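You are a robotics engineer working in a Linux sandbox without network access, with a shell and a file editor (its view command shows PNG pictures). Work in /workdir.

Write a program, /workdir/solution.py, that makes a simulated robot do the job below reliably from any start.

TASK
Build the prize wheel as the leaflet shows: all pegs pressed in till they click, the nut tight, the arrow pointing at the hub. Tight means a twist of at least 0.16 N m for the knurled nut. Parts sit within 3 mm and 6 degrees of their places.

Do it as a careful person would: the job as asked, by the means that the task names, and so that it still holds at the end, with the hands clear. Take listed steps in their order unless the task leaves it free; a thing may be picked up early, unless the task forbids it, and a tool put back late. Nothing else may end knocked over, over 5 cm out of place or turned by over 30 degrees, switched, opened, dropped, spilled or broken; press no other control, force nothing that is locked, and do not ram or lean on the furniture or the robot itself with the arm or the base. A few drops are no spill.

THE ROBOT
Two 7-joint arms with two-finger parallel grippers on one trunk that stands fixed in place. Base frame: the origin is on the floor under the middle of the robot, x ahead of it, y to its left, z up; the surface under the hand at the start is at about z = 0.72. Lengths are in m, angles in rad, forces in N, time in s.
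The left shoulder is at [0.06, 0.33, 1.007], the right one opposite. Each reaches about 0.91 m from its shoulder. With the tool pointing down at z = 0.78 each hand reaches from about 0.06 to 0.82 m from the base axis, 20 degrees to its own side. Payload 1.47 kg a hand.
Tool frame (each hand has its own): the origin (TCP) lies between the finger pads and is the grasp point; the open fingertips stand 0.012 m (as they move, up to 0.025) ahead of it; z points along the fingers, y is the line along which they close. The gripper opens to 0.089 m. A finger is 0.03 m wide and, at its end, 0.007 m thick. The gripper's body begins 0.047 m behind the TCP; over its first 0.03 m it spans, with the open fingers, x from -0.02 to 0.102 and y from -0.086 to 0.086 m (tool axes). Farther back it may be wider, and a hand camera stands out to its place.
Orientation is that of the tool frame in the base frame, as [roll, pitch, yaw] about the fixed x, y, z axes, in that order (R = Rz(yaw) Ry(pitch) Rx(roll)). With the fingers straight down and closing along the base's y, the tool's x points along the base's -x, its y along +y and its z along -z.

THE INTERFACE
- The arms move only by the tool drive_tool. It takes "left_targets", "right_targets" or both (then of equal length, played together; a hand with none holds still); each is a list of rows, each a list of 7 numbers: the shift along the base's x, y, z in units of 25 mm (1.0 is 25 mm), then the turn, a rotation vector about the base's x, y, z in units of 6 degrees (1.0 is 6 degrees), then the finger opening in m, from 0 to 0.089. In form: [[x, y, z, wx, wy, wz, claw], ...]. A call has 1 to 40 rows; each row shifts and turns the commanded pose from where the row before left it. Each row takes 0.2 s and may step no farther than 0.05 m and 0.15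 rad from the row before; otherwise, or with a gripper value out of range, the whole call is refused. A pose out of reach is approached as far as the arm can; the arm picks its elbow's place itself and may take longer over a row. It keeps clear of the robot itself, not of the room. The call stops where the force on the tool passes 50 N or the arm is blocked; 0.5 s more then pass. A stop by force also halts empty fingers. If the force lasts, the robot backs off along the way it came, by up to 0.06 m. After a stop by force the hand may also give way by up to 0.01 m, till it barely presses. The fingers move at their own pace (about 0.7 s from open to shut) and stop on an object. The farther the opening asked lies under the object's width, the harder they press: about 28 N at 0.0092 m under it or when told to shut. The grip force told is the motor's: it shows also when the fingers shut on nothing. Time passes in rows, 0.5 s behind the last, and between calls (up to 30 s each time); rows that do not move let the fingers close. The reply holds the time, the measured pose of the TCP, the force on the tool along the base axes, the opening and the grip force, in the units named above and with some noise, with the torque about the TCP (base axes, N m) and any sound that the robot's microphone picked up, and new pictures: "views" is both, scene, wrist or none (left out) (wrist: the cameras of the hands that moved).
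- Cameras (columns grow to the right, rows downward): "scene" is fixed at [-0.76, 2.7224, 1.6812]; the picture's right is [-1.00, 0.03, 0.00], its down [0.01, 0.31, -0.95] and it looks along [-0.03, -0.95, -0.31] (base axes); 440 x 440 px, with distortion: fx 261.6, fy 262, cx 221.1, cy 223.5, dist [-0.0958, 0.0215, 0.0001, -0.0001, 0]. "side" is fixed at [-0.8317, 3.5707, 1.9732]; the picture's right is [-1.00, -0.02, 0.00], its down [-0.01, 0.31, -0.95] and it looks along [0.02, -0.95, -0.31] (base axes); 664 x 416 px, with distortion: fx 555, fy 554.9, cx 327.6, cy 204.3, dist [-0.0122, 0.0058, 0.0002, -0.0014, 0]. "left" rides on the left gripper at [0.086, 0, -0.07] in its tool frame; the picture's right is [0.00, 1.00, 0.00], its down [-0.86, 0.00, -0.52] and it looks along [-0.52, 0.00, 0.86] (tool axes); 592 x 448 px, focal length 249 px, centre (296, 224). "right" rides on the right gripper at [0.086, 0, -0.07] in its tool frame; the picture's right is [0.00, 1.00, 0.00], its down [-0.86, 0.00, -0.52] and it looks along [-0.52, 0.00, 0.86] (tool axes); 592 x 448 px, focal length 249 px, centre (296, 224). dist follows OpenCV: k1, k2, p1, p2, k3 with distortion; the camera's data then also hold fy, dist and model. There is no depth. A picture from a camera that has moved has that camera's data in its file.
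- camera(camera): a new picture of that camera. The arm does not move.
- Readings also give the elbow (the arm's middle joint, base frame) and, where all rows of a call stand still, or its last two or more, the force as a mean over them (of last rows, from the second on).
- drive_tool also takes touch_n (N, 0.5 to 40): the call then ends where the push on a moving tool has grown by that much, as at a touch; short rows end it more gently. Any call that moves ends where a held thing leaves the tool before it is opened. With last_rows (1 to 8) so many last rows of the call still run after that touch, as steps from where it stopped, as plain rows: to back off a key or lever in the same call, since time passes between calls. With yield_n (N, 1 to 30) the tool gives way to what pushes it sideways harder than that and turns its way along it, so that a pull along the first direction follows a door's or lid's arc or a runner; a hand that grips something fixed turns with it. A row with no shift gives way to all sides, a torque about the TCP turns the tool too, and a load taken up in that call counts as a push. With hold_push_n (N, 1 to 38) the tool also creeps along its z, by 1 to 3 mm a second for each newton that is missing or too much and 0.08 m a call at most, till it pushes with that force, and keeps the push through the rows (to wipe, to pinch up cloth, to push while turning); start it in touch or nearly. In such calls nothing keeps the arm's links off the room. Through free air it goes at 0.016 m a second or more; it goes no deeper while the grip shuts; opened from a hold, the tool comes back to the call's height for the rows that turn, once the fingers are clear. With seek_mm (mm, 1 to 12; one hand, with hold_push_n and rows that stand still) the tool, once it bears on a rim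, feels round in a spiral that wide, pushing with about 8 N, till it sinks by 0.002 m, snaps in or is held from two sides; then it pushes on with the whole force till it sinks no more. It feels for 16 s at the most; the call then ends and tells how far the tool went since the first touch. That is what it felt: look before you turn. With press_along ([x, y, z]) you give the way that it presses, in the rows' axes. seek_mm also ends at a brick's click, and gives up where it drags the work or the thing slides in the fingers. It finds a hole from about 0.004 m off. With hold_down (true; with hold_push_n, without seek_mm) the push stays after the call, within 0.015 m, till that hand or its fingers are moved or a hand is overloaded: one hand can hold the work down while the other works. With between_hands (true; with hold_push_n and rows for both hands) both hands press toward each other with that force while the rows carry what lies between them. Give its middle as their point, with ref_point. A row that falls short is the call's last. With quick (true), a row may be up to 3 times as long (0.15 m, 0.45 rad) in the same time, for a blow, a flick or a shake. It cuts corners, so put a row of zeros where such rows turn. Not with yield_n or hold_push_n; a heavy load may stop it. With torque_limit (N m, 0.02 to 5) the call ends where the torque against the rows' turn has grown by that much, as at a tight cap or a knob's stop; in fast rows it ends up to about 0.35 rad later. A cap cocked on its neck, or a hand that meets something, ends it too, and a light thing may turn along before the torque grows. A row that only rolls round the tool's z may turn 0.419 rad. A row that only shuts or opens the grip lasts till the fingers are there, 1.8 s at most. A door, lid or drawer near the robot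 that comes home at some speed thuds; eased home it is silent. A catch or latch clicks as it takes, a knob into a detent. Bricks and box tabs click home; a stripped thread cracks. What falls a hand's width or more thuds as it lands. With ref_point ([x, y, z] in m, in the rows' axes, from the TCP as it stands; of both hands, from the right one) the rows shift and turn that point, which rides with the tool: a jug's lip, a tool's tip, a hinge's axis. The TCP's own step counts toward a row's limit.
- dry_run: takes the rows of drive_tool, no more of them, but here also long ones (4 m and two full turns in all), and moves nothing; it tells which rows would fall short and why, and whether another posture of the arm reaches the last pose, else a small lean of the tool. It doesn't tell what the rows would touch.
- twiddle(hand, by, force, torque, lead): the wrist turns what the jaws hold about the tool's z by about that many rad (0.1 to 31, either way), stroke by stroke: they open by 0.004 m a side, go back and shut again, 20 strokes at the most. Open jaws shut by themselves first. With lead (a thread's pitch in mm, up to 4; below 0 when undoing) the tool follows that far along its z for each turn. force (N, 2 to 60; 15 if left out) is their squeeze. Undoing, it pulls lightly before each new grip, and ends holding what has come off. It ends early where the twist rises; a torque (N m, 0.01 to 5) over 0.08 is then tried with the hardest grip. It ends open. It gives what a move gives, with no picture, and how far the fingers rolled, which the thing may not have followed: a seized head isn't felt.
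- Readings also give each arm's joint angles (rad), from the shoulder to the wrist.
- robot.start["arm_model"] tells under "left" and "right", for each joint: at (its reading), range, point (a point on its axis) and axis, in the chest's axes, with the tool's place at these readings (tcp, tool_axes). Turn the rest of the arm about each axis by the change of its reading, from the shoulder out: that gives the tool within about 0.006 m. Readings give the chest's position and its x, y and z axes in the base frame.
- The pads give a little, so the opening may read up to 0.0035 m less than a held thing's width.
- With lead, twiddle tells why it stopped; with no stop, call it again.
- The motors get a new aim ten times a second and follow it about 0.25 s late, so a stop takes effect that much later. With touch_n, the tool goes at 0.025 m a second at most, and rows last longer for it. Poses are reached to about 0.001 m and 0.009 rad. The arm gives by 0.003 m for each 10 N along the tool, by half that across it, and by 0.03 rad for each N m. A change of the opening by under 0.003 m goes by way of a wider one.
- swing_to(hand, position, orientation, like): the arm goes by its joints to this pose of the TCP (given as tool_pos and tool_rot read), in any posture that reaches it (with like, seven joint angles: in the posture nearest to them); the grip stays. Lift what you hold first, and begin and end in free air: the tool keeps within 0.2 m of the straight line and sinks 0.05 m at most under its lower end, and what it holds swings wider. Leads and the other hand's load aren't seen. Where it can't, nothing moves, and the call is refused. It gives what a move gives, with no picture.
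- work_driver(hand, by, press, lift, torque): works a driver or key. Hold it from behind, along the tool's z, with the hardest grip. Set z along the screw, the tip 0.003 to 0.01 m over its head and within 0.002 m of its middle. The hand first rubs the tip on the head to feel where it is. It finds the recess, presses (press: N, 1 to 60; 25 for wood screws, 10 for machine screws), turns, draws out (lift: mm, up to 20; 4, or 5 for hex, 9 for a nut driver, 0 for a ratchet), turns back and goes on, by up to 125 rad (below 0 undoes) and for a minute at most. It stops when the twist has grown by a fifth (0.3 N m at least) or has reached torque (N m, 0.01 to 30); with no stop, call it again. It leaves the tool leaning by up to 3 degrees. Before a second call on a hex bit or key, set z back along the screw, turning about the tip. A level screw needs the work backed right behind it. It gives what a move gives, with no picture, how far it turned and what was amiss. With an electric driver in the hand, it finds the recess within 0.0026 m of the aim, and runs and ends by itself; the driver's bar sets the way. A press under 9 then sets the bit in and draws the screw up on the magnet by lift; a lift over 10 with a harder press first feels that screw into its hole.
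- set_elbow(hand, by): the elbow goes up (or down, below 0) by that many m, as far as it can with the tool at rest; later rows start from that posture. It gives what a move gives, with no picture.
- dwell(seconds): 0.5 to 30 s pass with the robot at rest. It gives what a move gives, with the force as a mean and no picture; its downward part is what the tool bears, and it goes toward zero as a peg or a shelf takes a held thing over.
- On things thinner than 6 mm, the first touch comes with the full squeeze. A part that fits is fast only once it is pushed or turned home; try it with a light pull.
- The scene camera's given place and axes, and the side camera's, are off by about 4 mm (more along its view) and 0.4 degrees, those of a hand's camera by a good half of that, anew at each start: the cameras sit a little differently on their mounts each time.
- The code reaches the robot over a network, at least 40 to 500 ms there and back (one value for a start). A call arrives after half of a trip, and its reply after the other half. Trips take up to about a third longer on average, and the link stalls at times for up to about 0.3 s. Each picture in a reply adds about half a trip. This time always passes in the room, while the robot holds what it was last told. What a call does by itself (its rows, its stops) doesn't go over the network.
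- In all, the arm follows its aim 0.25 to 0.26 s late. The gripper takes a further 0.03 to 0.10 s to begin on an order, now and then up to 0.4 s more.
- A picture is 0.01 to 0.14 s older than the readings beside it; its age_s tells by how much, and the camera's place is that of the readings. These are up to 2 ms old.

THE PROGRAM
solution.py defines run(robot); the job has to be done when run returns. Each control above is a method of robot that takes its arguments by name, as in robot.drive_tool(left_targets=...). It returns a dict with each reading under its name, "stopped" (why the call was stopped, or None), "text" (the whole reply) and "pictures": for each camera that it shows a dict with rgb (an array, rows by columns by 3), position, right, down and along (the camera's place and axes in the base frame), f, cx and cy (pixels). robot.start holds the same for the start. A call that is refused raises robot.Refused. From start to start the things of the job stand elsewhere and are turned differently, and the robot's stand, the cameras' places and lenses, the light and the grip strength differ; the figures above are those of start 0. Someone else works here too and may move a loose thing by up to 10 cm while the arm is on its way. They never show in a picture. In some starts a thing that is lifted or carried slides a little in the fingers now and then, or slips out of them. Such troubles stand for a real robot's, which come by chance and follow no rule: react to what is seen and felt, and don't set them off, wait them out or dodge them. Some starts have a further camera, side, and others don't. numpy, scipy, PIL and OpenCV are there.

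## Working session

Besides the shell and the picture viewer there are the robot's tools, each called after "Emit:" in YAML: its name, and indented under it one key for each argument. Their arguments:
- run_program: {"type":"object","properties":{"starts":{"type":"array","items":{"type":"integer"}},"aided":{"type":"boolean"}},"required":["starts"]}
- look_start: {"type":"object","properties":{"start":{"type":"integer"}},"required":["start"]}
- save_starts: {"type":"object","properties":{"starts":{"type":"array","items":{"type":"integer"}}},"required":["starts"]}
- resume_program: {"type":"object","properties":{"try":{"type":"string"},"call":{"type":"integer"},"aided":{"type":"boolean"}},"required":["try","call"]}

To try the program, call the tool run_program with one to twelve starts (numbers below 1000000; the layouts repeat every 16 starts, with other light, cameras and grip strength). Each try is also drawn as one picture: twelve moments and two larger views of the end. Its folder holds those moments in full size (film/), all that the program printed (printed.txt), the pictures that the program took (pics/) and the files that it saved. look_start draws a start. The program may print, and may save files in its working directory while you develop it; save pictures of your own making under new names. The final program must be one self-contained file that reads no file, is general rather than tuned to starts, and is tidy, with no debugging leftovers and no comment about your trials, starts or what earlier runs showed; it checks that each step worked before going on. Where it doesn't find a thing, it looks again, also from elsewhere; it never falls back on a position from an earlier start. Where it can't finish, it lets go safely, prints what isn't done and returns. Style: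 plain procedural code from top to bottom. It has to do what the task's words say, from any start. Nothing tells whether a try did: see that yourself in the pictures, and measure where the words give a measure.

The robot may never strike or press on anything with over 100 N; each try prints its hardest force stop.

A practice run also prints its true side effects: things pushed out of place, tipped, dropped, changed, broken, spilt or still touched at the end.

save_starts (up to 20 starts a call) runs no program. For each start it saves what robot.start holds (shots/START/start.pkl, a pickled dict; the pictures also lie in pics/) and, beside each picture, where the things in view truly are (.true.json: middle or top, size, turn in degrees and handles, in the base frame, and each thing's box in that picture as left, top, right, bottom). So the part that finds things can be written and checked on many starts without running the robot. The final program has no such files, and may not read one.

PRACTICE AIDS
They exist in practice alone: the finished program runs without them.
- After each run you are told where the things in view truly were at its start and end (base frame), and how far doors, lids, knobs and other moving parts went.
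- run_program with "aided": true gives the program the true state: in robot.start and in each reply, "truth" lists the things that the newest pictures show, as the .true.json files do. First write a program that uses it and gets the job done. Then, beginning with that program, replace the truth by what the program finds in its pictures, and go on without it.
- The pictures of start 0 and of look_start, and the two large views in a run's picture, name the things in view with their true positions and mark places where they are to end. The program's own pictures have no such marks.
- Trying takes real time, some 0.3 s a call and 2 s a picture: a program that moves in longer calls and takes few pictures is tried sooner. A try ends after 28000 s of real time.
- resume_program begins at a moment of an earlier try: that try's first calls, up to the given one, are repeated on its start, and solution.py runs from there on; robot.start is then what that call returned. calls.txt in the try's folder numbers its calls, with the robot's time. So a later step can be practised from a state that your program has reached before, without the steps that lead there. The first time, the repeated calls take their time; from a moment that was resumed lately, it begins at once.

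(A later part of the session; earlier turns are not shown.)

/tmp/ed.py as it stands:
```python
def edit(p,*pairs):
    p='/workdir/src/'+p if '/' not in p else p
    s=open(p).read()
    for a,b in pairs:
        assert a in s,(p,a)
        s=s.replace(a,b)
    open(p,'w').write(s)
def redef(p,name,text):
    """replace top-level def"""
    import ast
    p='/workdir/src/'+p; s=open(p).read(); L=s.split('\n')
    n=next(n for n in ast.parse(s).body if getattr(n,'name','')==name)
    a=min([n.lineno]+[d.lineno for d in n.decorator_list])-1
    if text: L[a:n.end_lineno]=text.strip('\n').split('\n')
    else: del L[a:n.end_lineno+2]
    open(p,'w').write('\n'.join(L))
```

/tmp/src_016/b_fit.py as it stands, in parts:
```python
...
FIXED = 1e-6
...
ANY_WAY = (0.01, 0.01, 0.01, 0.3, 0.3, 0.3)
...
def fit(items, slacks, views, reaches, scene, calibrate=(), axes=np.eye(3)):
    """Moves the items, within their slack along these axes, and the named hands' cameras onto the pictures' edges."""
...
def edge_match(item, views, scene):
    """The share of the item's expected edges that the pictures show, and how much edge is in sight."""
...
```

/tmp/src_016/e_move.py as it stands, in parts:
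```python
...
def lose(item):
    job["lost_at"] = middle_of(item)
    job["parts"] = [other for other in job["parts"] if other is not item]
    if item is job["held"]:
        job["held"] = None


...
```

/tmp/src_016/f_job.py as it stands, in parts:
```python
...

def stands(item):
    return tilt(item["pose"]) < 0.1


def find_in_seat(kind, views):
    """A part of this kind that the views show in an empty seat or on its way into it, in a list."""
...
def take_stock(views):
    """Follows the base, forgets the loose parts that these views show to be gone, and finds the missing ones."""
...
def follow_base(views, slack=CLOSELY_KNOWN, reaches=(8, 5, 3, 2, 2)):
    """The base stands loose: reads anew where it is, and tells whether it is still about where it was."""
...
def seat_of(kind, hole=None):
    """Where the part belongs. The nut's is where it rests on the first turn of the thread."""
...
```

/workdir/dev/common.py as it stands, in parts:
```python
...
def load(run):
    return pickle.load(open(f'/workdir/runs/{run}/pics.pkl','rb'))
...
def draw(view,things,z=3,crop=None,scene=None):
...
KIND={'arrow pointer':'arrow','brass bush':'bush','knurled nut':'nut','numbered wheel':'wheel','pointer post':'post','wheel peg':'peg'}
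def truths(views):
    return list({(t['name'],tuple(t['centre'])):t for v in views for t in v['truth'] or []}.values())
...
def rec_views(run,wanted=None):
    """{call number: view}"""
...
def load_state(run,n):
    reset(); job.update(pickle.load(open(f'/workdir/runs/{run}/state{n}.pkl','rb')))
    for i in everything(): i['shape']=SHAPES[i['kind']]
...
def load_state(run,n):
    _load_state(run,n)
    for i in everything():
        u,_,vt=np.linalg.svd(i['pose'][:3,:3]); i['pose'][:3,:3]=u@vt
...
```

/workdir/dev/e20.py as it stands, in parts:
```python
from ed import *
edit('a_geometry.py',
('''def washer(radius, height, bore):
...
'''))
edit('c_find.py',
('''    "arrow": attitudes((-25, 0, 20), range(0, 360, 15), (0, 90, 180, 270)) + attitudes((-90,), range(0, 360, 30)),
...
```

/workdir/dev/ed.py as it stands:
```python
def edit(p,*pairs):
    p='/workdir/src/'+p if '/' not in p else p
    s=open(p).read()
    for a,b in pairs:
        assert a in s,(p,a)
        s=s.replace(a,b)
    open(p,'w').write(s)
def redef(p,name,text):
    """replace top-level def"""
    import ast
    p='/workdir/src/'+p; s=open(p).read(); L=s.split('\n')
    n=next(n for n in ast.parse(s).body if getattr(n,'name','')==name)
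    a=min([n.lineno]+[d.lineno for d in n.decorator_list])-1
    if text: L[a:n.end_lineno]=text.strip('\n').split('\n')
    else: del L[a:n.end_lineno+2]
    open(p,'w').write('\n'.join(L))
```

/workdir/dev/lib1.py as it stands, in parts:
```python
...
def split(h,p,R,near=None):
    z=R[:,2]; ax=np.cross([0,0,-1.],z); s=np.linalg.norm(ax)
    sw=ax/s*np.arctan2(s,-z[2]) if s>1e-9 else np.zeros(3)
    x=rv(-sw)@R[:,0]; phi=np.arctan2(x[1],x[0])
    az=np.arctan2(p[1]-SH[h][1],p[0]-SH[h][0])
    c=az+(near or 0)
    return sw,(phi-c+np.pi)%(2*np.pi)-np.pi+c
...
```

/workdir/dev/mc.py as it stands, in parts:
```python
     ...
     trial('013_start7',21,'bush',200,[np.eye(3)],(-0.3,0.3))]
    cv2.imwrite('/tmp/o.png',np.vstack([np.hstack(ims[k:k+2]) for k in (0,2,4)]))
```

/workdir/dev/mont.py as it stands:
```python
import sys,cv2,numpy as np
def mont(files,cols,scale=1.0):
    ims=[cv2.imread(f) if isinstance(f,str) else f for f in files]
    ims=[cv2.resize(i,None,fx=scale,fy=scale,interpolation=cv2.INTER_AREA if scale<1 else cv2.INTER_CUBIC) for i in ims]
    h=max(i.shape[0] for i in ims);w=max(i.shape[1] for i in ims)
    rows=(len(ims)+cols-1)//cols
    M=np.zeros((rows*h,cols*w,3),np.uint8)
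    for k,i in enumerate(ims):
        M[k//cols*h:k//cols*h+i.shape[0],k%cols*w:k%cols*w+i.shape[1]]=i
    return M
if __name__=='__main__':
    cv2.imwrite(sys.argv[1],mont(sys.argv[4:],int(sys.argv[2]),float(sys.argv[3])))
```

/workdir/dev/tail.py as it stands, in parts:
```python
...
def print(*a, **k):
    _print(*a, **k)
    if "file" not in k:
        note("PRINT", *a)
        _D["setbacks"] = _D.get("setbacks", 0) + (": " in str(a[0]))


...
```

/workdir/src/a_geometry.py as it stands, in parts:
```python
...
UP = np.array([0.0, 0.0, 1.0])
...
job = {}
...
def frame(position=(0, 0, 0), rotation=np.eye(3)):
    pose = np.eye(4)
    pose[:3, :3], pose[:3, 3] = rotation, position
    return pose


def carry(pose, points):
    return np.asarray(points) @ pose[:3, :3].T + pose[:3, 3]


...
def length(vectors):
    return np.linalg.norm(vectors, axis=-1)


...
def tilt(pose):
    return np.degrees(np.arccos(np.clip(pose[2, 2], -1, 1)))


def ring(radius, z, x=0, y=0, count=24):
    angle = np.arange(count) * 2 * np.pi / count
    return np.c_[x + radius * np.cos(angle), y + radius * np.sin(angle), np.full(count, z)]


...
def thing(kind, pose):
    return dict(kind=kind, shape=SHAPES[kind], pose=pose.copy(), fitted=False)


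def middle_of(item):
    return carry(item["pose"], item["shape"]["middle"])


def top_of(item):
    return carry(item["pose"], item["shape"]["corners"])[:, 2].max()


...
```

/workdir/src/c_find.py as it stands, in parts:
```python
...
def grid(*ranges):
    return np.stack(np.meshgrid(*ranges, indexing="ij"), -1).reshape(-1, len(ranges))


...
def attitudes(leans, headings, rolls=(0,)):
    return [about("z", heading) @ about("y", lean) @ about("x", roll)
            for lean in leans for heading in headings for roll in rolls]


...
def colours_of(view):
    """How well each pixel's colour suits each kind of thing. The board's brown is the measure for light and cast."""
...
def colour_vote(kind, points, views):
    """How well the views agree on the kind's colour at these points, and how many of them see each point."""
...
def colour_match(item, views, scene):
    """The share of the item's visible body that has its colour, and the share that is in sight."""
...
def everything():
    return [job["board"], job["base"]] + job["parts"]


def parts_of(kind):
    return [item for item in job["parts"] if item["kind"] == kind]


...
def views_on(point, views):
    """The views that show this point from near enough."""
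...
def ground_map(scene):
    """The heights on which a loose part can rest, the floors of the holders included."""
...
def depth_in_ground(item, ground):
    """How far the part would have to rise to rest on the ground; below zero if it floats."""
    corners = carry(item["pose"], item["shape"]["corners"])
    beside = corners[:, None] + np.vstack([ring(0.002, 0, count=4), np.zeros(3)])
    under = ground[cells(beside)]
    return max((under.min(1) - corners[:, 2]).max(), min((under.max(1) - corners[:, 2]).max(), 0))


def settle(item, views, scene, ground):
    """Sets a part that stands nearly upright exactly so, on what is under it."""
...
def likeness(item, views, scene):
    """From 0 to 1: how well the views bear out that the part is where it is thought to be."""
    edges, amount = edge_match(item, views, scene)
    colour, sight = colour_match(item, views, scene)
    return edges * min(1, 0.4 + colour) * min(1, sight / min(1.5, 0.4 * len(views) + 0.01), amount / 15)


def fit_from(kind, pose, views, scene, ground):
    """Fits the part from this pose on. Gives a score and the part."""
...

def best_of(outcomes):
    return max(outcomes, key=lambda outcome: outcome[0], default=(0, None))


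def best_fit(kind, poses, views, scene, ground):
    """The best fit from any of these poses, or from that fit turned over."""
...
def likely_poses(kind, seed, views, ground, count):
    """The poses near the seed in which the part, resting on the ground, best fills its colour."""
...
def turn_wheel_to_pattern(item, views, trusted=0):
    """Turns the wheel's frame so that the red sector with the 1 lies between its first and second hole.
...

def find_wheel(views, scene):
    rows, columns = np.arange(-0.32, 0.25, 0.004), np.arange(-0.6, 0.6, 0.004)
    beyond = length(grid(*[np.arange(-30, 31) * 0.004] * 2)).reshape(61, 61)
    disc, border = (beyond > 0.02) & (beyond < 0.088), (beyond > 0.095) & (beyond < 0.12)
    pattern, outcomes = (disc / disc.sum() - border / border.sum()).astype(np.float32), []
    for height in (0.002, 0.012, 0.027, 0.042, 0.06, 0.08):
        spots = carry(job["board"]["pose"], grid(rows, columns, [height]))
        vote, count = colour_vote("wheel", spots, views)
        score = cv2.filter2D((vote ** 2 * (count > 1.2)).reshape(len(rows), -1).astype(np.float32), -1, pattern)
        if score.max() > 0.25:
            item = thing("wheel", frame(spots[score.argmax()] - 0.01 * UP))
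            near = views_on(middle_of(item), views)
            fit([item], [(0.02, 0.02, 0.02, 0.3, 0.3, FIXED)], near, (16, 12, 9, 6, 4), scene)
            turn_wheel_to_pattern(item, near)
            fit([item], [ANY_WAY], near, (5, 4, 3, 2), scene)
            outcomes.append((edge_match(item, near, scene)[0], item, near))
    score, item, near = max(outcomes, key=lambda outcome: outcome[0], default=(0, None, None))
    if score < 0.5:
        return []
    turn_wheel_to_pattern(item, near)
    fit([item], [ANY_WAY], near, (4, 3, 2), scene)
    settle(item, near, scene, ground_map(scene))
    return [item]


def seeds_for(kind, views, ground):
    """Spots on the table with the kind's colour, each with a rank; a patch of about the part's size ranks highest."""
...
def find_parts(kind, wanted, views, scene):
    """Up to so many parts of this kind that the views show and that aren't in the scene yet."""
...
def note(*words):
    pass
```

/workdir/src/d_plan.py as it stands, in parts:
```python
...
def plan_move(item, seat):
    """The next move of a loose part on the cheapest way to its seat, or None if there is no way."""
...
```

```bash
cd /workdir && ls runs/*/record.pkl | wc -l && ls runs/*/record.pkl | tr '\n' ' ' && cat > dev/t31.py <<'EOF'
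import common
from common import *
import re,os
log=[]
common.note=lambda *w: log.append(w) if w[0]=='rival' else None
for run in sys.argv[1:]:
    st=min(int(re.findall(r'\d+',os.path.basename(p))[0]) for p in glob.glob(f'/workdir/runs/{run}/state*.pkl'))
    load_state(run,st); old=job['parts']; job['parts']=[i for i in old if i['kind']=='wheel']
    V=[v for v in rec_views(run,set(range(0,st+1))).values()]
    del log[:]; t=time.time(); take_stock(V)
    bad=[]
    for o in old:
        i=min(parts_of(o['kind']),key=lambda i:length(middle_of(i)-middle_of(o)),default=None)
        if i is None or length(middle_of(i)-middle_of(o))>0.0012 or abs(tilt(i['pose'])-tilt(o['pose']))>4: bad.append((o['kind'],middle_of(o),round(tilt(o['pose'])),i and (middle_of(i),round(tilt(i['pose'])))))
    m={}
    for _,k,s,t0,r,t1 in log:
        if s>0.55 and abs(t0+t1-180)<30: m[k]=min(m.get(k,(9,)),(round(s-r,2),s,t0))
    print(run,len(V),round(time.time()-t),m,bad,flush=True)
EOF
(dev/py t31.py 017_start{112,113,114,115,117,118,121,123} > /tmp/a.txt 2>&1 &) ; dev/py t31.py 017_start{124,126,127,99} 015_start{14,16,20,22,25} 014_start{2,8}; sleep 5; cat /tmp/a.txt
```

```text
46
runs/009_start1/record.pkl runs/009_start3/record.pkl runs/009_start6/record.pkl runs/009_start9/record.pkl runs/010_start1/record.pkl runs/011_start1/record.pkl runs/012_start1/record.pkl runs/012_start3/record.pkl runs/012_start6/record.pkl runs/012_start9/record.pkl runs/013_start0/record.pkl runs/013_start11/record.pkl runs/013_start4/record.pkl runs/013_start7/record.pkl runs/014_start0/record.pkl runs/014_start10/record.pkl runs/014_start12/record.pkl runs/014_start13/record.pkl runs/014_start2/record.pkl runs/014_start5/record.pkl runs/014_start7/record.pkl runs/014_start8/record.pkl runs/015_start14/record.pkl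 runs/015_start15/record.pkl runs/015_start16/record.pkl runs/015_start17/record.pkl runs/015_start19/record.pkl runs/015_start20/record.pkl runs/015_start22/record.pkl runs/015_start23/record.pkl runs/015_start25/record.pkl runs/015_start27/record.pkl runs/015_start5/record.pkl runs/015_start8/record.pkl runs/017_start112/record.pkl runs/017_start113/record.pkl runs/017_start114/record.pkl runs/017_start115/record.pkl runs/017_start117/record.pkl runs/017_start118/record.pkl runs/017_start121/record.pkl runs/017_start123/record.pkl runs/017_start124/record.pkl runs/017_start126/record.pkl runs/017_start127/record.pkl runs/017_start99/record.pkl 017_start124 8 26 {'post': (np.float64(0.25), np.float64(0.7), 0), 'arrow': (np.float64(0.17), np.float64(0.67), 0), 'nut': (np.float64(0.27), np.float64(0.65), 0), 'peg': (np.float64(0.19), np.float64(0.79), 0)} []
017_start126 8 26 {'post': (np.float64(0.25), np.float64(0.72), 0), 'arrow': (np.float64(0.29), np.float64(0.78), 0), 'nut': (np.float64(0.3), np.float64(0.71), 0), 'peg': (np.float64(0.17), np.float64(0.79), 0)} []
017_start127 8 27 {'post': (np.float64(0.27), np.float64(0.73), 0), 'arrow': (np.float64(0.18), np.float64(0.74), 0), 'nut': (np.float64(0.35), np.float64(0.76), 0), 'peg': (np.float64(0.13), np.float64(0.76), 0)} []
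017_start99 8 28 {'post': (np.float64(0.25), np.float64(0.74), 0), 'arrow': (np.float64(0.15), np.float64(0.74), 0), 'nut': (np.float64(0.33), np.float64(0.75), 0), 'peg': (np.float64(0.15), np.float64(0.75), 0)} []
015_start14 8 25 {'post': (np.float64(0.27), np.float64(0.75), 0), 'arrow': (np.float64(0.18), np.float64(0.73), 0), 'nut': (np.float64(0.28), np.float64(0.69), 0), 'peg': (np.float64(0.17), np.float64(0.76), 0)} []
015_start16 8 64 {'post': (np.float64(0.27), np.float64(0.76), 0), 'arrow': (np.float64(0.21), np.float64(0.66), 14), 'nut': (np.float64(0.29), np.float64(0.67), 0), 'peg': (np.float64(0.15), np.float64(0.58), 83)} []
015_start20 8 27 {'post': (np.float64(0.25), np.float64(0.71), 0), 'arrow': (np.float64(0.21), np.float64(0.73), 0), 'nut': (np.float64(0.24), np.float64(0.69), 0), 'peg': (np.float64(0.15), np.float64(0.77), 0)} []
015_start22 8 45 {'post': (np.float64(0.24), np.float64(0.69), 0), 'arrow': (np.float64(0.16), np.float64(0.73), 0), 'nut': (np.float64(0.2), np.float64(0.62), 0), 'peg': (np.float64(0.18), np.float64(0.8), 0)} []
015_start25 8 21 {'post': (np.float64(0.24), np.float64(0.69), 0), 'arrow': (np.float64(0.22), np.float64(0.77), 0), 'nut': (np.float64(0.25), np.float64(0.65), 0), 'peg': (np.float64(0.19), np.float64(0.72), 0)} []
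014_start2 8 20 {'post': (np.float64(0.25), np.float64(0.7), 0), 'nut': (np.float64(0.27), np.float64(0.7), 0), 'peg': (np.float64(0.13), np.float64(0.7), 0)} [('post', array([ 0.4902, -0.1912,  0.769 ]), 0, (array([ 0.4896, -0.1897,  0.7696]), 0)), ('peg', array([ 0.473 , -0.0506,  0.7507]), 0, (array([ 0.4724, -0.0495,  0.7506]), 0))]
014_start8 8 32 {'post': (np.float64(0.27), np.float64(0.75), 0), 'arrow': (np.float64(0.19), np.float64(0.77), 0), 'nut': (np.float64(0.31), np.float64(0.77), 0), 'peg': (np.float64(0.07), np.float64(0.7), 0)} []
017_start112 8 27 {'post': (np.float64(0.25), np.float64(0.74), 0), 'nut': (np.float64(0.27), np.float64(0.71), 0), 'peg': (np.float64(0.15), np.float64(0.83), 0)} []
017_start113 8 27 {'post': (np.float64(0.26), np.float64(0.73), 0), 'arrow': (np.float64(0.15), np.float64(0.79), 0), 'nut': (np.float64(0.27), np.float64(0.68), 0), 'peg': (np.float64(0.23), np.float64(0.91), 0)} []
017_start114 8 35 {'post': (np.float64(0.25), np.float64(0.74), 0), 'arrow': (np.float64(0.19), np.float64(0.65), 25), 'nut': (np.float64(0.31), np.float64(0.68), 0), 'peg': (np.float64(0.22), np.float64(0.76), 0)} []
017_start115 8 38 {'post': (np.float64(0.25), np.float64(0.71), 0), 'arrow': (np.float64(0.14), np.float64(0.74), 0), 'nut': (np.float64(0.29), np.float64(0.69), 0), 'peg': (np.float64(0.19), np.float64(0.74), 0)} [('bush', array([0.6752, 0.286 , 0.738 ]), 0, (array([0.6743, 0.2862, 0.7394]), 10))]
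017_start117 8 24 {'post': (np.float64(0.27), np.float64(0.76), 0), 'arrow': (np.float64(0.22), np.float64(0.75), 0), 'nut': (np.float64(0.27), np.float64(0.7), 0), 'peg': (np.float64(0.15), np.float64(0.8), 0)} []
017_start118 8 20 {'post': (np.float64(0.27), np.float64(0.73), 0), 'arrow': (np.float64(0.16), np.float64(0.76), 0), 'nut': (np.float64(0.29), np.float64(0.71), 0), 'peg': (np.float64(0.16), np.float64(0.82), 0)} []
017_start121 8 24 {'post': (np.float64(0.26), np.float64(0.74), 0), 'arrow': (np.float64(0.29), np.float64(0.78), 0), 'nut': (np.float64(0.23), np.float64(0.67), 0), 'peg': (np.float64(0.14), np.float64(0.85), 0)} []
017_start123 8 27 {'post': (np.float64(0.26), np.float64(0.74), 0), 'arrow': (np.float64(0.15), np.float64(0.82), 0), 'nut': (np.float64(0.31), np.float64(0.74), 0), 'peg': (np.float64(0.19), np.float64(0.81), 0)} []
```

```bash
cd /workdir && cat > dev/t32.py <<'EOF'
import common
from common import *
run='017_start115'; st=21
load_state(run,st); old=parts_of('bush')[0]; job['parts']=[i for i in job['parts'] if i['kind']!='bush']
V=views_on(middle_of(old),list(rec_views(run,set(range(0,st+1))).values()))
sc=everything(); g=ground_map(sc)
print(likeness(old,V,sc),edge_match(old,V,sc),colour_match(old,V,sc))
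for p in likely_poses('bush',middle_of(old),V,g,6):
    s,i=fit_from('bush',p,V,sc,g); print(round(tilt(p)),round(s,2),middle_of(i),round(tilt(i['pose']),1),depth_in_ground(i,g))
common.note=print
f=find_parts('bush',1,V,sc)
cv2.imwrite('/tmp/o.png',np.vstack([np.hstack([draw(v,[it],5,(middle_of(old),30)) for v in V[:6]]) for it in (old,f[0])]))
EOF
dev/py t32.py
```

```text
0.6992388377659597 (np.float64(0.6992388377659597), np.float64(170.3237002978966)) (np.float64(0.908205795288086), np.float64(4.0))
0 0.7 [0.6752 0.286  0.738 ] 0.0 4.4123238396309716e-10
25 0.33 [0.6747 0.2859 0.7401] 39.3 0.005262416894934119
85 0.25 [0.6716 0.2864 0.7414] 83.0 0.00488780189310023
25 0.7 [0.6752 0.286  0.738 ] 0.0 3.726504660406249e-10
25 0.7 [0.6752 0.286  0.738 ] 0.0 4.680879017726625e-10
25 0.4 [0.6744 0.2862 0.7412] 32.6 0.0032482375433777744
seed bush [0.673 0.282 0.739] 0.71 [0.6743 0.2862 0.7394] 10
```

View /tmp/o.png

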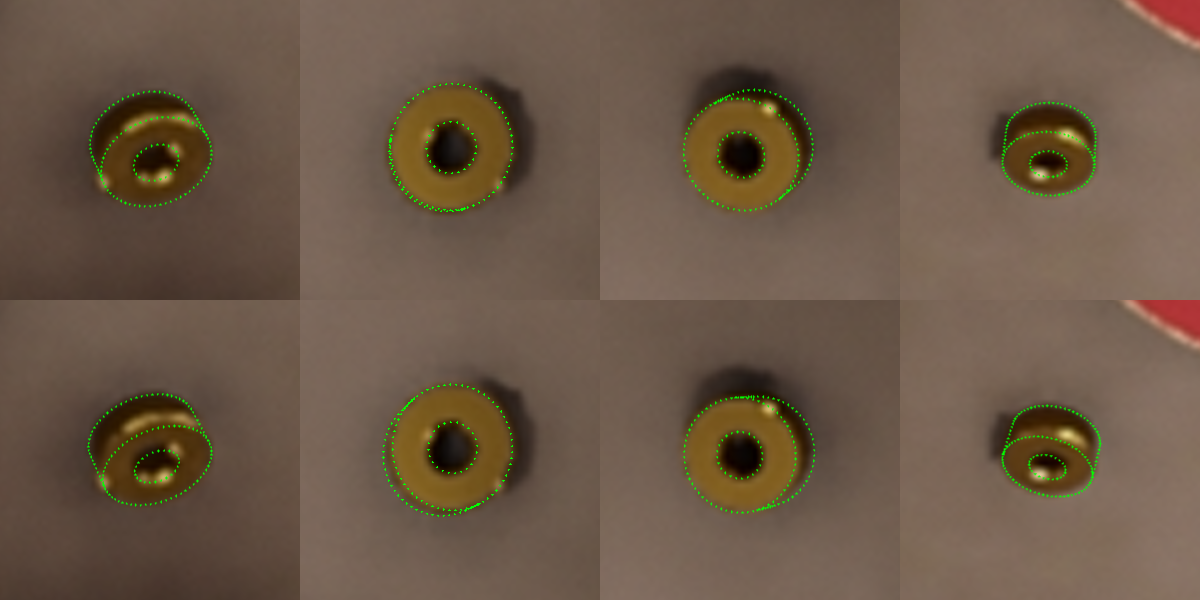

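```bash
cd /workdir && cat > dev/e21.py <<'EOF'
from ed import *
redef('f_job.py','stands',None)
edit('a_geometry.py',('''def top_of(item):''','''def stands(item):
    return tilt(item["pose"]) < 0.1


def top_of(item):'''))
redef('c_find.py','best_of','''
def best_of(outcomes):
    """The best of these scored parts. In doubt, a part is taken to stand level."""
    return max(outcomes, key=lambda outcome: outcome[0] + 0.04 * stands(outcome[1]), default=(0, None))
''')
EOF
dev/py e21.py
sed -n 89,193p runs/017_start127/log.txt | grep -E "camera" | head -14 | tr '\n' ';'
cat > dev/t33.py <<'EOF'
import common
from common import *
run='017_start127'
load_state(run,137)
V=list(rec_views(run,set(range(48,75))).values())
print([(v['name'],v['gap']) for v in V],[t for t in truths(V) if 'wheel'==KIND.get(t['name'])])
cv2.imwrite('/tmp/o.png',np.vstack([np.hstack([v['rgb'][:,:,::-1] for v in V[k:k+2]]) for k in (0,2)]))
EOF
dev/py t33.py
```

```text
  #49 camera l pic 12;  #51 camera l pic 13;  #53 camera l pic 14;  #55 camera l pic 15;  #57 camera l pic 16;  #59 camera l pic 17;  #61 camera l pic 18;  #63 camera l pic 19;  #66 camera r pic 20;  #68 camera r pic 21;  #70 camera r pic 22;  #72 camera r pic 23;  #75 camera l pic 24;  #77 camera l pic 25;[(49, 0.0889), (51, 0.0889), (53, 0.0889), (55, 0.0889), (57, 0.0889), (59, 0.0889), (61, 0.0889), (63, 0.0889), (66, 0.0891), (68, 0.0891), (70, 0.0891), (72, 0.0891)] [{'name': 'numbered wheel', 'centre': [0.558, 0.127, 0.786], 'size': [0.18, 0.18, 0.032], 'yaw': -92.0, 'tilt': 27, 'foot_top_z': [0.728, 0.845]}]
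```

View /tmp/o.png

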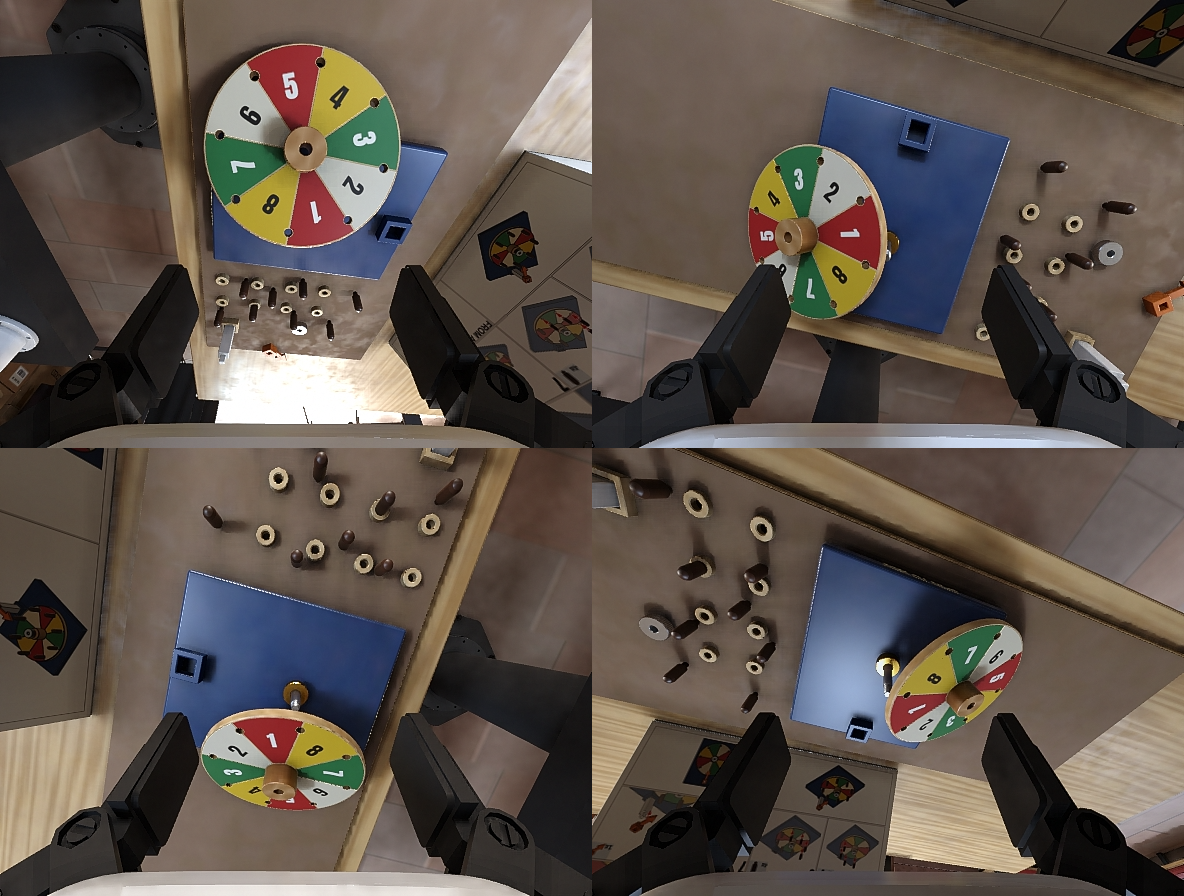

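```bash
cd /workdir && cat > dev/e22.py <<'EOF'
from ed import *
redef('c_find.py','find_wheel','''
def leaning_wheel(spot, views):
    """The leaning pose near this spot in which the wheel's face best fills its colours."""
    rotations = np.array(attitudes((12, 24, 36), range(0, 360, 30)))
    middles = spot + grid(*[np.linspace(-0.03, 0.03, 7)] * 2, (-0.01, 0, 0.01))
    rings = np.vstack([ring(0.08, 0), ring(0.1, 0)]) @ rotations.transpose(0, 2, 1)
    vote = colour_vote("wheel", middles[:, None, None] + rings, views)[0] ** 2
    score = vote[..., :24].mean(2) - vote[..., 24:].mean(2)
    middle, rotation = np.unravel_index(score.argmax(), score.shape)
    return frame(middles[middle], rotations[rotation])


def find_wheel(views, scene):
    rows, columns = np.arange(-0.32, 0.25, 0.004), np.arange(-0.6, 0.6, 0.004)
    beyond = length(grid(*[np.arange(-30, 31) * 0.004] * 2)).reshape(61, 61)
    disc, border = (beyond > 0.02) & (beyond < 0.088), (beyond > 0.095) & (beyond < 0.12)
    pattern, outcomes = (disc / disc.sum() - border / border.sum()).astype(np.float32), []
    for height in (0.002, 0.012, 0.027, 0.042, 0.06, 0.08):
        spots = carry(job["board"]["pose"], grid(rows, columns, [height]))
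        vote, count = colour_vote("wheel", spots, views)
        score = cv2.filter2D((vote ** 2 * (count > 1.2)).reshape(len(rows), -1).astype(np.float32), -1, pattern)
        spot = spots[score.argmax()]
        near = views_on(spot, views)
        for face in (frame(spot), leaning_wheel(spot, near)) if score.max() > 0.15 else ():
            item = thing("wheel", face @ frame(-0.01 * UP))
            fit([item], [(0.02, 0.02, 0.02, 0.3, 0.3, FIXED)], near, (16, 12, 9, 6, 4), scene)
            turn_wheel_to_pattern(item, near)
            fit([item], [ANY_WAY], near, (5, 4, 3, 2), scene)
            outcomes.append((edge_match(item, near, scene)[0], item))
            note("wheel try", height, score.max().round(2), round(tilt(face)), round(outcomes[-1][0], 2), round(tilt(item["pose"])))
    score, item = best_of(outcomes)
    if score < 0.5:
        return []
    near = views_on(middle_of(item), views)
    turn_wheel_to_pattern(item, near)
    fit([item], [ANY_WAY], near, (4, 3, 2), scene)
    settle(item, near, scene, ground_map(scene))
    return [item]
''')
EOF
dev/py e22.py
cat > dev/t33.py <<'EOF'
import common
from common import *
common.note=print
run='017_start127'
load_state(run,137)
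V=list(rec_views(run,set(range(48,75))).values())
for W in (V[:4],V[4:8]):
    t=time.time(); f=find_wheel(W,everything()); print([(middle_of(i),tilt(i['pose']),i['pose'][:3,0]) for i in f],time.time()-t)
job['parts']+=f
job['reply']=job['reply']; m=plan_move(f[0],seat_of('wheel'))
EOF
dev/py t33.py
```

```text
wheel try 0.002 0.21 0 0.27 15
wheel try 0.002 0.21 36 0.16 42
wheel try 0.012 0.23 0 0.24 12
wheel try 0.012 0.23 36 0.21 31
wheel try 0.027 0.23 0 0.25 14
wheel try 0.027 0.23 24 0.74 27
wheel try 0.042 0.23 0 0.29 20
wheel try 0.042 0.23 24 0.74 27
wheel try 0.06 0.23 0 0.22 17
wheel try 0.06 0.23 24 0.74 27
wheel try 0.08 0.21 0 0.26 10
wheel try 0.08 0.21 12 0.32 16
[(array([0.5582, 0.1273, 0.7867]), np.float64(27.183542689196805), array([-0.0345, -0.89  ,  0.4546]))] 9.701340198516846
wheel try 0.002 0.21 0 0.25 16
wheel try 0.002 0.21 36 0.2 35
wheel try 0.012 0.23 0 0.25 17
wheel try 0.012 0.23 36 0.41 33
wheel try 0.027 0.24 0 0.25 13
wheel try 0.027 0.24 24 0.77 27
wheel try 0.042 0.23 0 0.32 21
wheel try 0.042 0.23 24 0.77 27
wheel try 0.06 0.23 0 0.2 14
wheel try 0.06 0.23 24 0.77 27
wheel try 0.08 0.21 0 0.22 8
wheel try 0.08 0.21 12 0.16 8
[(array([0.5581, 0.1273, 0.7867]), np.float64(27.176530016212446), array([-0.0354, -0.8901,  0.4543]))] 9.717319965362549
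plan wheel left cost 0.64 to seat 0 lean 27 pitch 0
```

```bash
cd /workdir && sed -n 536,600p runs/017_start115/log.txt | cut -c1-150 | head -50; ls runs/017_start115/*.pkl | tr '\n' ' '
```

```text
FORCED DROP peg 12 15
  #282 482.5 drive l 15  [0.4894 0.0393 0.827 ] [-179.7    0.  -120.3] F [0.5, 0.3, -0.1] g 0.024 0.0 
  #283 483.9 drive l 1  [0.4895 0.0395 0.8271] [-179.7    0.  -120.2] F [0.3, -0.3, -0.5] g 0.0001 16.1 
PRINT Setback: the fingers are empty
  #284 486.1 drive l 6 {'quick': True} [0.4142 0.0188 0.9401] [ 179.8    5.1 -163.8] F [0.0, -0.1, 0.0] g 0.0888 0.0 
  #285 camera l pic 39
      truth: peg [ 0.51  -0.012  0.784] T1 y35.0 err[ 1.5 -1.9 -0.4]; peg [ 0.562 -0.036  0.784] T1 y154.0 err[ 3.2 -0.3 -0.4]; peg [0.641 0.037 0.784
  #286 489.1 drive l 8 {'quick': True} [0.4954 0.0172 0.9357] [-179.9  -20.2  -79.1] F [0.6, -0.2, -0.3] g 0.0888 0.2 
  #287 camera l pic 40
      truth: peg [ 0.51  -0.012  0.784] T1 y35.0 err[ 1.5 -1.9 -0.4]; peg [ 0.562 -0.036  0.784] T1 y154.0 err[ 3.2 -0.3 -0.4]; peg [0.641 0.037 0.784
  #288 492.0 drive l 8 {'quick': True} [0.5127 0.0437 0.9378] [179.8 -19.9  10.9] F [0.0, 0.6, 0.7] g 0.0888 0.0 
  #289 camera l pic 41
      truth: peg [ 0.51  -0.012  0.784] T1 y35.0 err[ 1.5 -1.9 -0.4]; peg [ 0.562 -0.036  0.784] T1 y154.0 err[ 3.2 -0.3 -0.4]; peg [0.641 0.037 0.784
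  #290 495.0 drive l 8 {'quick': True} [0.482  0.1165 0.9403] [-179.7    5.2   96.1] F [-0.3, 0.2, -0.9] g 0.0888 0.1 
  #291 camera l pic 42
      truth: peg [ 0.51  -0.012  0.784] T1 y35.0 err[ 1.5 -1.9 -0.4]; peg [ 0.562 -0.036  0.784] T1 y154.0 err[ 3.2 -0.3 -0.4]; peg [0.641 0.037 0.784
wheel 0.66 1482 [0.5653 0.0399 0.764 ] -91.9
base 0.6 554 [0.6103 0.0402 0.732 ] 0.3
in seat peg []
seed peg [ 0.526 -0.092  0.738] 0.26 [ 0.5264 -0.0909  0.7379] 65
seed peg [ 0.682 -0.14   0.738] 0.18 [ 0.6786 -0.1387  0.7395] 111
seed peg [ 0.648 -0.072  0.738] 0.13 [ 0.6531 -0.0648  0.753 ] 0
seed peg [ 0.66  -0.13   0.754] 0.12 [ 0.6705 -0.1344  0.7463] 12
seed peg [ 0.692 -0.144  0.738] 0.24 [ 0.6946 -0.1421  0.7419] 57
seed peg [ 0.638 -0.076  0.738] 0.15 [ 0.6531 -0.0662  0.7433] 32
seed peg [ 0.534 -0.1    0.738] 0.35 [ 0.5265 -0.0919  0.7413] 101
seed peg [ 0.574 -0.066  0.754] 0.21 [ 0.572  -0.0639  0.7528] 12
seed peg [ 0.644 -0.066  0.754] 0.14 [ 0.6567 -0.0661  0.7475] 30
seed peg [ 0.652 -0.082  0.738] 0.12 [ 0.655  -0.0663  0.7429] 8
seed peg [ 0.528 -0.088  0.754] 0.35 [ 0.5265 -0.0918  0.7416] 101
seed peg [ 0.702 -0.146  0.738] 0.27 [ 0.6905 -0.1416  0.7423] 115
seed peg [ 0.682 -0.138  0.754] 0.17 [ 0.6706 -0.1345  0.7497] 13
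seed peg [ 0.708 -0.104  0.738] 0.35 [ 0.7052 -0.1117  0.7395] 100
seed peg [ 0.518 -0.068  0.738] 0.18 [ 0.5204 -0.0751  0.7468] 115
seed peg [ 0.516 -0.096  0.738] 0.35 [ 0.5265 -0.0919  0.7415] 101
seed peg [ 0.658 -0.07   0.738] 0.14 [ 0.6584 -0.0665  0.7403] 5
seed peg [ 0.632 -0.066  0.754] 0.17 [ 0.6473 -0.0643  0.7609] 0
seed peg [ 0.516 -0.064  0.754] 0.17 [ 0.5244 -0.0641  0.7596] 0
seed peg [ 0.58  -0.07   0.738] 0.19 [ 0.5764 -0.0667  0.7465] 31
seed peg [ 0.572 -0.06   0.771] 0.21 [ 0.5746 -0.0642  0.7523] 11
seed peg [ 0.652 -0.072  0.754] 0.12 [ 0.6522 -0.0649  0.7522] 0
  #292 509.8 drive l 2 {'quick': True} [0.5194 0.1183 0.9382] [-179.9    4.6   98.5] F [0.1, 0.3, -0.8] g 0.0888 0.1 
  #293 camera l pic 43
      truth: peg [0.518 0.069 0.781] T90 y-178.0 err[ -8.3 -81.    2.6]
  #294 512.8 drive l 8 {'quick': True} [0.5522 0.0446 0.9377] [179.9 -19.9  13.2] F [0.6, 1.1, 0.4] g 0.0888 0.1 
  #295 camera l pic 44
      truth: peg [0.518 0.069 0.781] T90 y-178.0 err[ -8.3 -81.    2.6]
  #296 515.7 drive l 8 {'quick': True} [0.5364 0.0185 0.937 ] [180.  -19.7 -76.7] F [0.0, 0.3, -1.1] g 0.0888 0.1 
  #297 camera l pic 45
      truth: peg [0.518 0.069 0.781] T90 y-178.0 err[ -8.3 -81.    2.6]
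runs/017_start115/record.pkl runs/017_start115/state134.pkl runs/017_start115/state156.pkl runs/017_start115/state178.pkl runs/017_start115/state208.pkl runs/017_start115/state21.pkl runs/017_start115/state230.pkl runs/017_start115/state246.pkl runs/017_start115/state275.pkl runs/017_start115/state41.pkl runs/017_start115/state56.pkl runs/017_start115/state72.pkl 
```

```bash
cd /workdir && cat > dev/t34.py <<'EOF'
import common
from common import *
run='017_start115'
load_state(run,275)
V=list(rec_views(run,set(range(284,292))).values())
T=[t for t in truths(V) if KIND.get(t['name'])=='peg']
follow_base(V)
for p in list(parts_of('peg')):
    if not p['fitted'] and min(length(middle_of(p)-t['centre']) for t in T)>0.004: print('lose',middle_of(p)); lose(p)
g=ground_map(everything()); seeds,ranks=seeds_for('peg',V,g)
c=np.array([0.518,0.069,0.781]); n=length(seeds-c)<0.015; print(n.sum(),ranks[n].max(initial=0),len(seeds),np.sort(ranks)[::-1][::100][:20])
print(colour_vote('peg',c[None]+grid(np.arange(-0.016,0.017,0.004),[0],[0]),V))
im=np.vstack([np.hstack([draw(v,[],4,(c,45)) for v in V]),np.hstack([cv2.cvtColor(draw(dict(v,rgb=np.repeat((colours_of(v)[0]*255).astype(np.uint8)[...,None],3,2)),[],4,(c,45)),cv2.COLOR_RGB2BGR) for v in V])])
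cv2.imwrite('/tmp/o.png',im)
pickle.dump(1,open('/dev/null','wb'))
EOF
dev/py t34.py
```

```text
lose [ 0.5301 -0.1702  0.7509]
77 0.2775015221654876 6448 [0.7078 0.6088 0.5434 0.4887 0.4512 0.4252 0.4078 0.3958 0.3807 0.3682 0.3569 0.345  0.3335 0.3239 0.3142 0.3047 0.2965 0.2892 0.2816 0.2733]
(array([0.    , 0.    , 0.014 , 1.    , 0.43  , 0.8114, 0.    , 0.    , 0.    ]), array([4., 4., 4., 4., 4., 4., 4., 4., 4.]))
```

View /tmp/o.png

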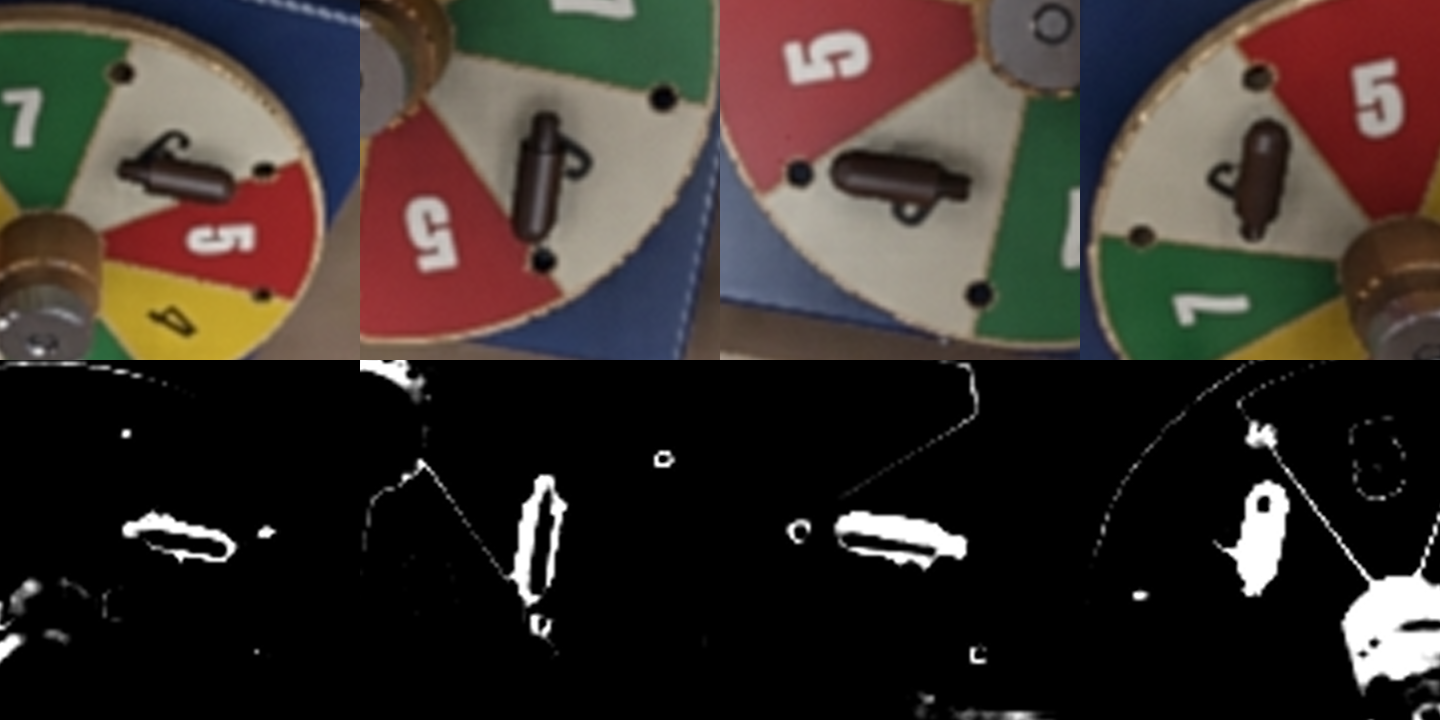

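```bash
cd /workdir && cat > dev/mkcases.py <<'EOF'
import common
from common import *
import re,os
cases=[]
for run in sorted(os.path.basename(p) for p in glob.glob('/workdir/runs/01[4578]_*')):
    if not os.path.exists(f'/workdir/runs/{run}/log.txt'): continue
    L=open(f'/workdir/runs/{run}/log.txt').read().split('\n'); st=None; n=0
    for i,l in enumerate(L):
        m=re.match(r'===== (\w+) call (\d+)',l)
        if m: st=int(m[2]); kind=m[1]
        m=re.match(r'  #(\d+) [\d.]+ \w+ (\w) \d+ (\{.*\})? *\[([^\]]*)\]',l)
        if m: n=int(m[1]); pos=np.array(m[4].split(),float)
        if 'Setback: the fingers are empty' in l and l.startswith('PRINT'):
            cams=[int(x) for x in re.findall(r'#(\d+) camera','\n'.join(L[i:i+40]))][:4]
            cases.append((run,st,kind,cams,pos))
pickle.dump(cases,open('/tmp/cases.pkl','wb')); print(len(cases))
EOF
dev/py mkcases.py
cat > dev/t35.py <<'EOF'
import common
from common import *
log=[]
common.note=lambda *w: log.append(w) if w[0]=='seed' else None
cases=pickle.load(open('/tmp/cases.pkl','rb'))[int(sys.argv[1])::2]
for run,st,kind,cams,pos in cases:
    load_state(run,st); job['lost_at']=pos
    V=[v for v in rec_views(run,set(cams)).values()]
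    T=[t for t in truths(V) if KIND.get(t['name'])==kind]
    follow_base(V)
    loose=[p for p in parts_of(kind) if not p['fitted']]
    if kind=='peg':
        if not T: continue
        gone=[p for p in loose if min(length(middle_of(p)-t['centre']) for t in T)>0.004 and views_on(middle_of(p),V) ]
        if not gone: continue
        gone=[max(gone,key=lambda p:-colour_match(p,V,everything())[0])]
    else: gone=loose
    for p in gone: job['parts']=[i for i in job['parts'] if i is not p]
    T=[t for t in T if all(length(middle_of(p)-t['centre'])>0.005 for p in parts_of(kind))]
    del log[:]; t0=time.time(); f=find_parts(kind,1,V,everything())
    err=[round(min([length(middle_of(i)-t['centre']) for t in T],default=9)*1000,1) for i in f]
    print(run[4:],st,kind,'seeds',len(log),'err',*err,'tilt',*[round(tilt(i['pose'])) for i in f],'best',max([w[3] for w in log],default=0),[(t['centre'],t['tilt']) for t in T][:1],flush=True)
EOF
(dev/py t35.py 0 > /tmp/a.txt 2>&1 &) ; dev/py t35.py 1 > /tmp/b.txt 2>&1; sleep 20; sort /tmp/a.txt /tmp/b.txt | tee /tmp/before.txt
```

```text
47
start112 440 post seeds 1 err 1.2 tilt 0 best 0.77 [([0.595, -0.04, 0.769], 0)]
start112 518 arrow seeds 3 err 0.8 tilt 89 best 0.75 [([0.655, -0.313, 0.733], 90)]
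start113 401 post seeds 1 err 0.7 tilt 90 best 0.85 [([0.534, -0.236, 0.741], 90)]
start113 46 wheel seeds 0 err 0.6 tilt 0 best 0 [([0.549, 0.273, 0.748], 0)]
start113 80 nut seeds 1 err 0.8 tilt 16 best 0.66 [([0.548, -0.124, 0.741], 18)]
start114 305 peg seeds 22 err 0.3 tilt 91 best 0.61 [([0.462, -0.027, 0.739], 90)]
start114 343 peg seeds 22 err tilt best 0.32 [([0.326, 0.157, 0.007], 90)]
start114 41 wheel seeds 0 err 0.5 tilt 10 best 0 [([0.539, 0.224, 0.763], 9)]
start114 71 nut seeds 12 err 0.1 tilt 0 best 0.72 [([0.576, 0.042, 0.781], 0)]
start115 275 peg seeds 22 err tilt best 0.35 [([0.518, 0.069, 0.781], 90)]
start115 56 nut seeds 1 err 0.8 tilt 0 best 0.73 [([0.529, -0.244, 0.739], 0)]
start117 384 post seeds 1 err 0.8 tilt 90 best 0.77 [([0.641, 0.041, 0.761], 90)]
start117 438 arrow seeds 2 err 0.6 tilt 0 best 0.78 [([0.626, -0.163, 0.739], 0)]
start118 187 peg seeds 1 err 0.7 tilt 0 best 0.75 [([0.65, -0.256, 0.75], 0)]
start118 202 peg seeds 1 err 0.3 tilt 90 best 0.64 [([0.531, -0.174, 0.739], 90)]
start118 549 arrow seeds 1 err 0.4 tilt 0 best 0.76 [([0.616, -0.305, 0.739], 0)]
start121 109 nut seeds 1 err 0.2 tilt 0 best 0.71 [([0.553, -0.139, 0.739], 0)]
start121 318 peg seeds 22 err 0.8 tilt 93 best 0.6 [([0.55, 0.16, 0.739], 90)]
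start121 44 wheel seeds 0 err 0.4 tilt 0 best 0 [([0.538, 0.324, 0.748], 0)]
start121 464 post seeds 1 err 0.7 tilt 90 best 0.81 [([0.545, -0.228, 0.741], 90)]
start121 641 arrow seeds 1 err 0.9 tilt 0 best 0.82 [([0.675, -0.134, 0.739], 0)]
start123 220 peg seeds 1 err 0.9 tilt 90 best 0.69 [([0.676, -0.111, 0.738], 90)]
start123 454 post seeds 1 err 0.7 tilt 90 best 0.82 [([0.59, -0.045, 0.741], 90)]
start123 74 nut seeds 1 err 1.2 tilt 12 best 0.71 [([0.616, -0.125, 0.741], 17)]
start124 110 nut seeds 1 err 0.7 tilt 0 best 0.78 [([0.572, -0.139, 0.739], 0)]
start124 21 bush seeds 1 err 0.3 tilt 0 best 0.78 [([0.715, 0.311, 0.738], 0)]
start124 325 peg seeds 22 err tilt best 0.26 [([0.223, 0.19, 0.007], 90)]
start124 75 wheel seeds 0 err 0.3 tilt 0 best 0 [([0.511, 0.421, 0.748], 0)]
start126 75 nut seeds 1 err 0.9 tilt 179 best 0.7 [([0.562, -0.096, 0.739], 180)]
start127 40 wheel seeds 0 err 0.8 tilt 27 best 0 [([0.558, 0.127, 0.786], 27)]
start25 231 peg seeds 16 err 0.3 tilt 88 best 0.66 [([0.522, -0.081, 0.739], 90)]
start5 21 bush seeds 1 err 0.6 tilt 0 best 0.82 [([0.695, 0.273, 0.738], 0)]
start5 36 bush seeds 1 err 0.5 tilt 0 best 0.82 [([0.693, 0.274, 0.738], 0)]
start5 79 wheel seeds 0 err 0.8 tilt 0 best 0 [([0.497, 0.404, 0.748], 0)]
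start7 552 arrow seeds 1 err 0.9 tilt 0 best 0.77 [([0.612, -0.335, 0.739], 0)]
start7 582 arrow seeds 1 err 0.8 tilt 0 best 0.78 [([0.525, 0.154, 0.739], 0)]
start8 21 bush seeds 1 err 0.2 tilt 0 best 0.71 [([0.752, 0.214, 0.738], 0)]
start8 21 bush seeds 1 err 0.8 tilt 0 best 0.64 [([0.762, 0.19, 0.738], 0)]
start99 231 peg seeds 4 err 1.3 tilt 90 best 0.67 [([0.419, -0.168, 0.727], 90)]
```

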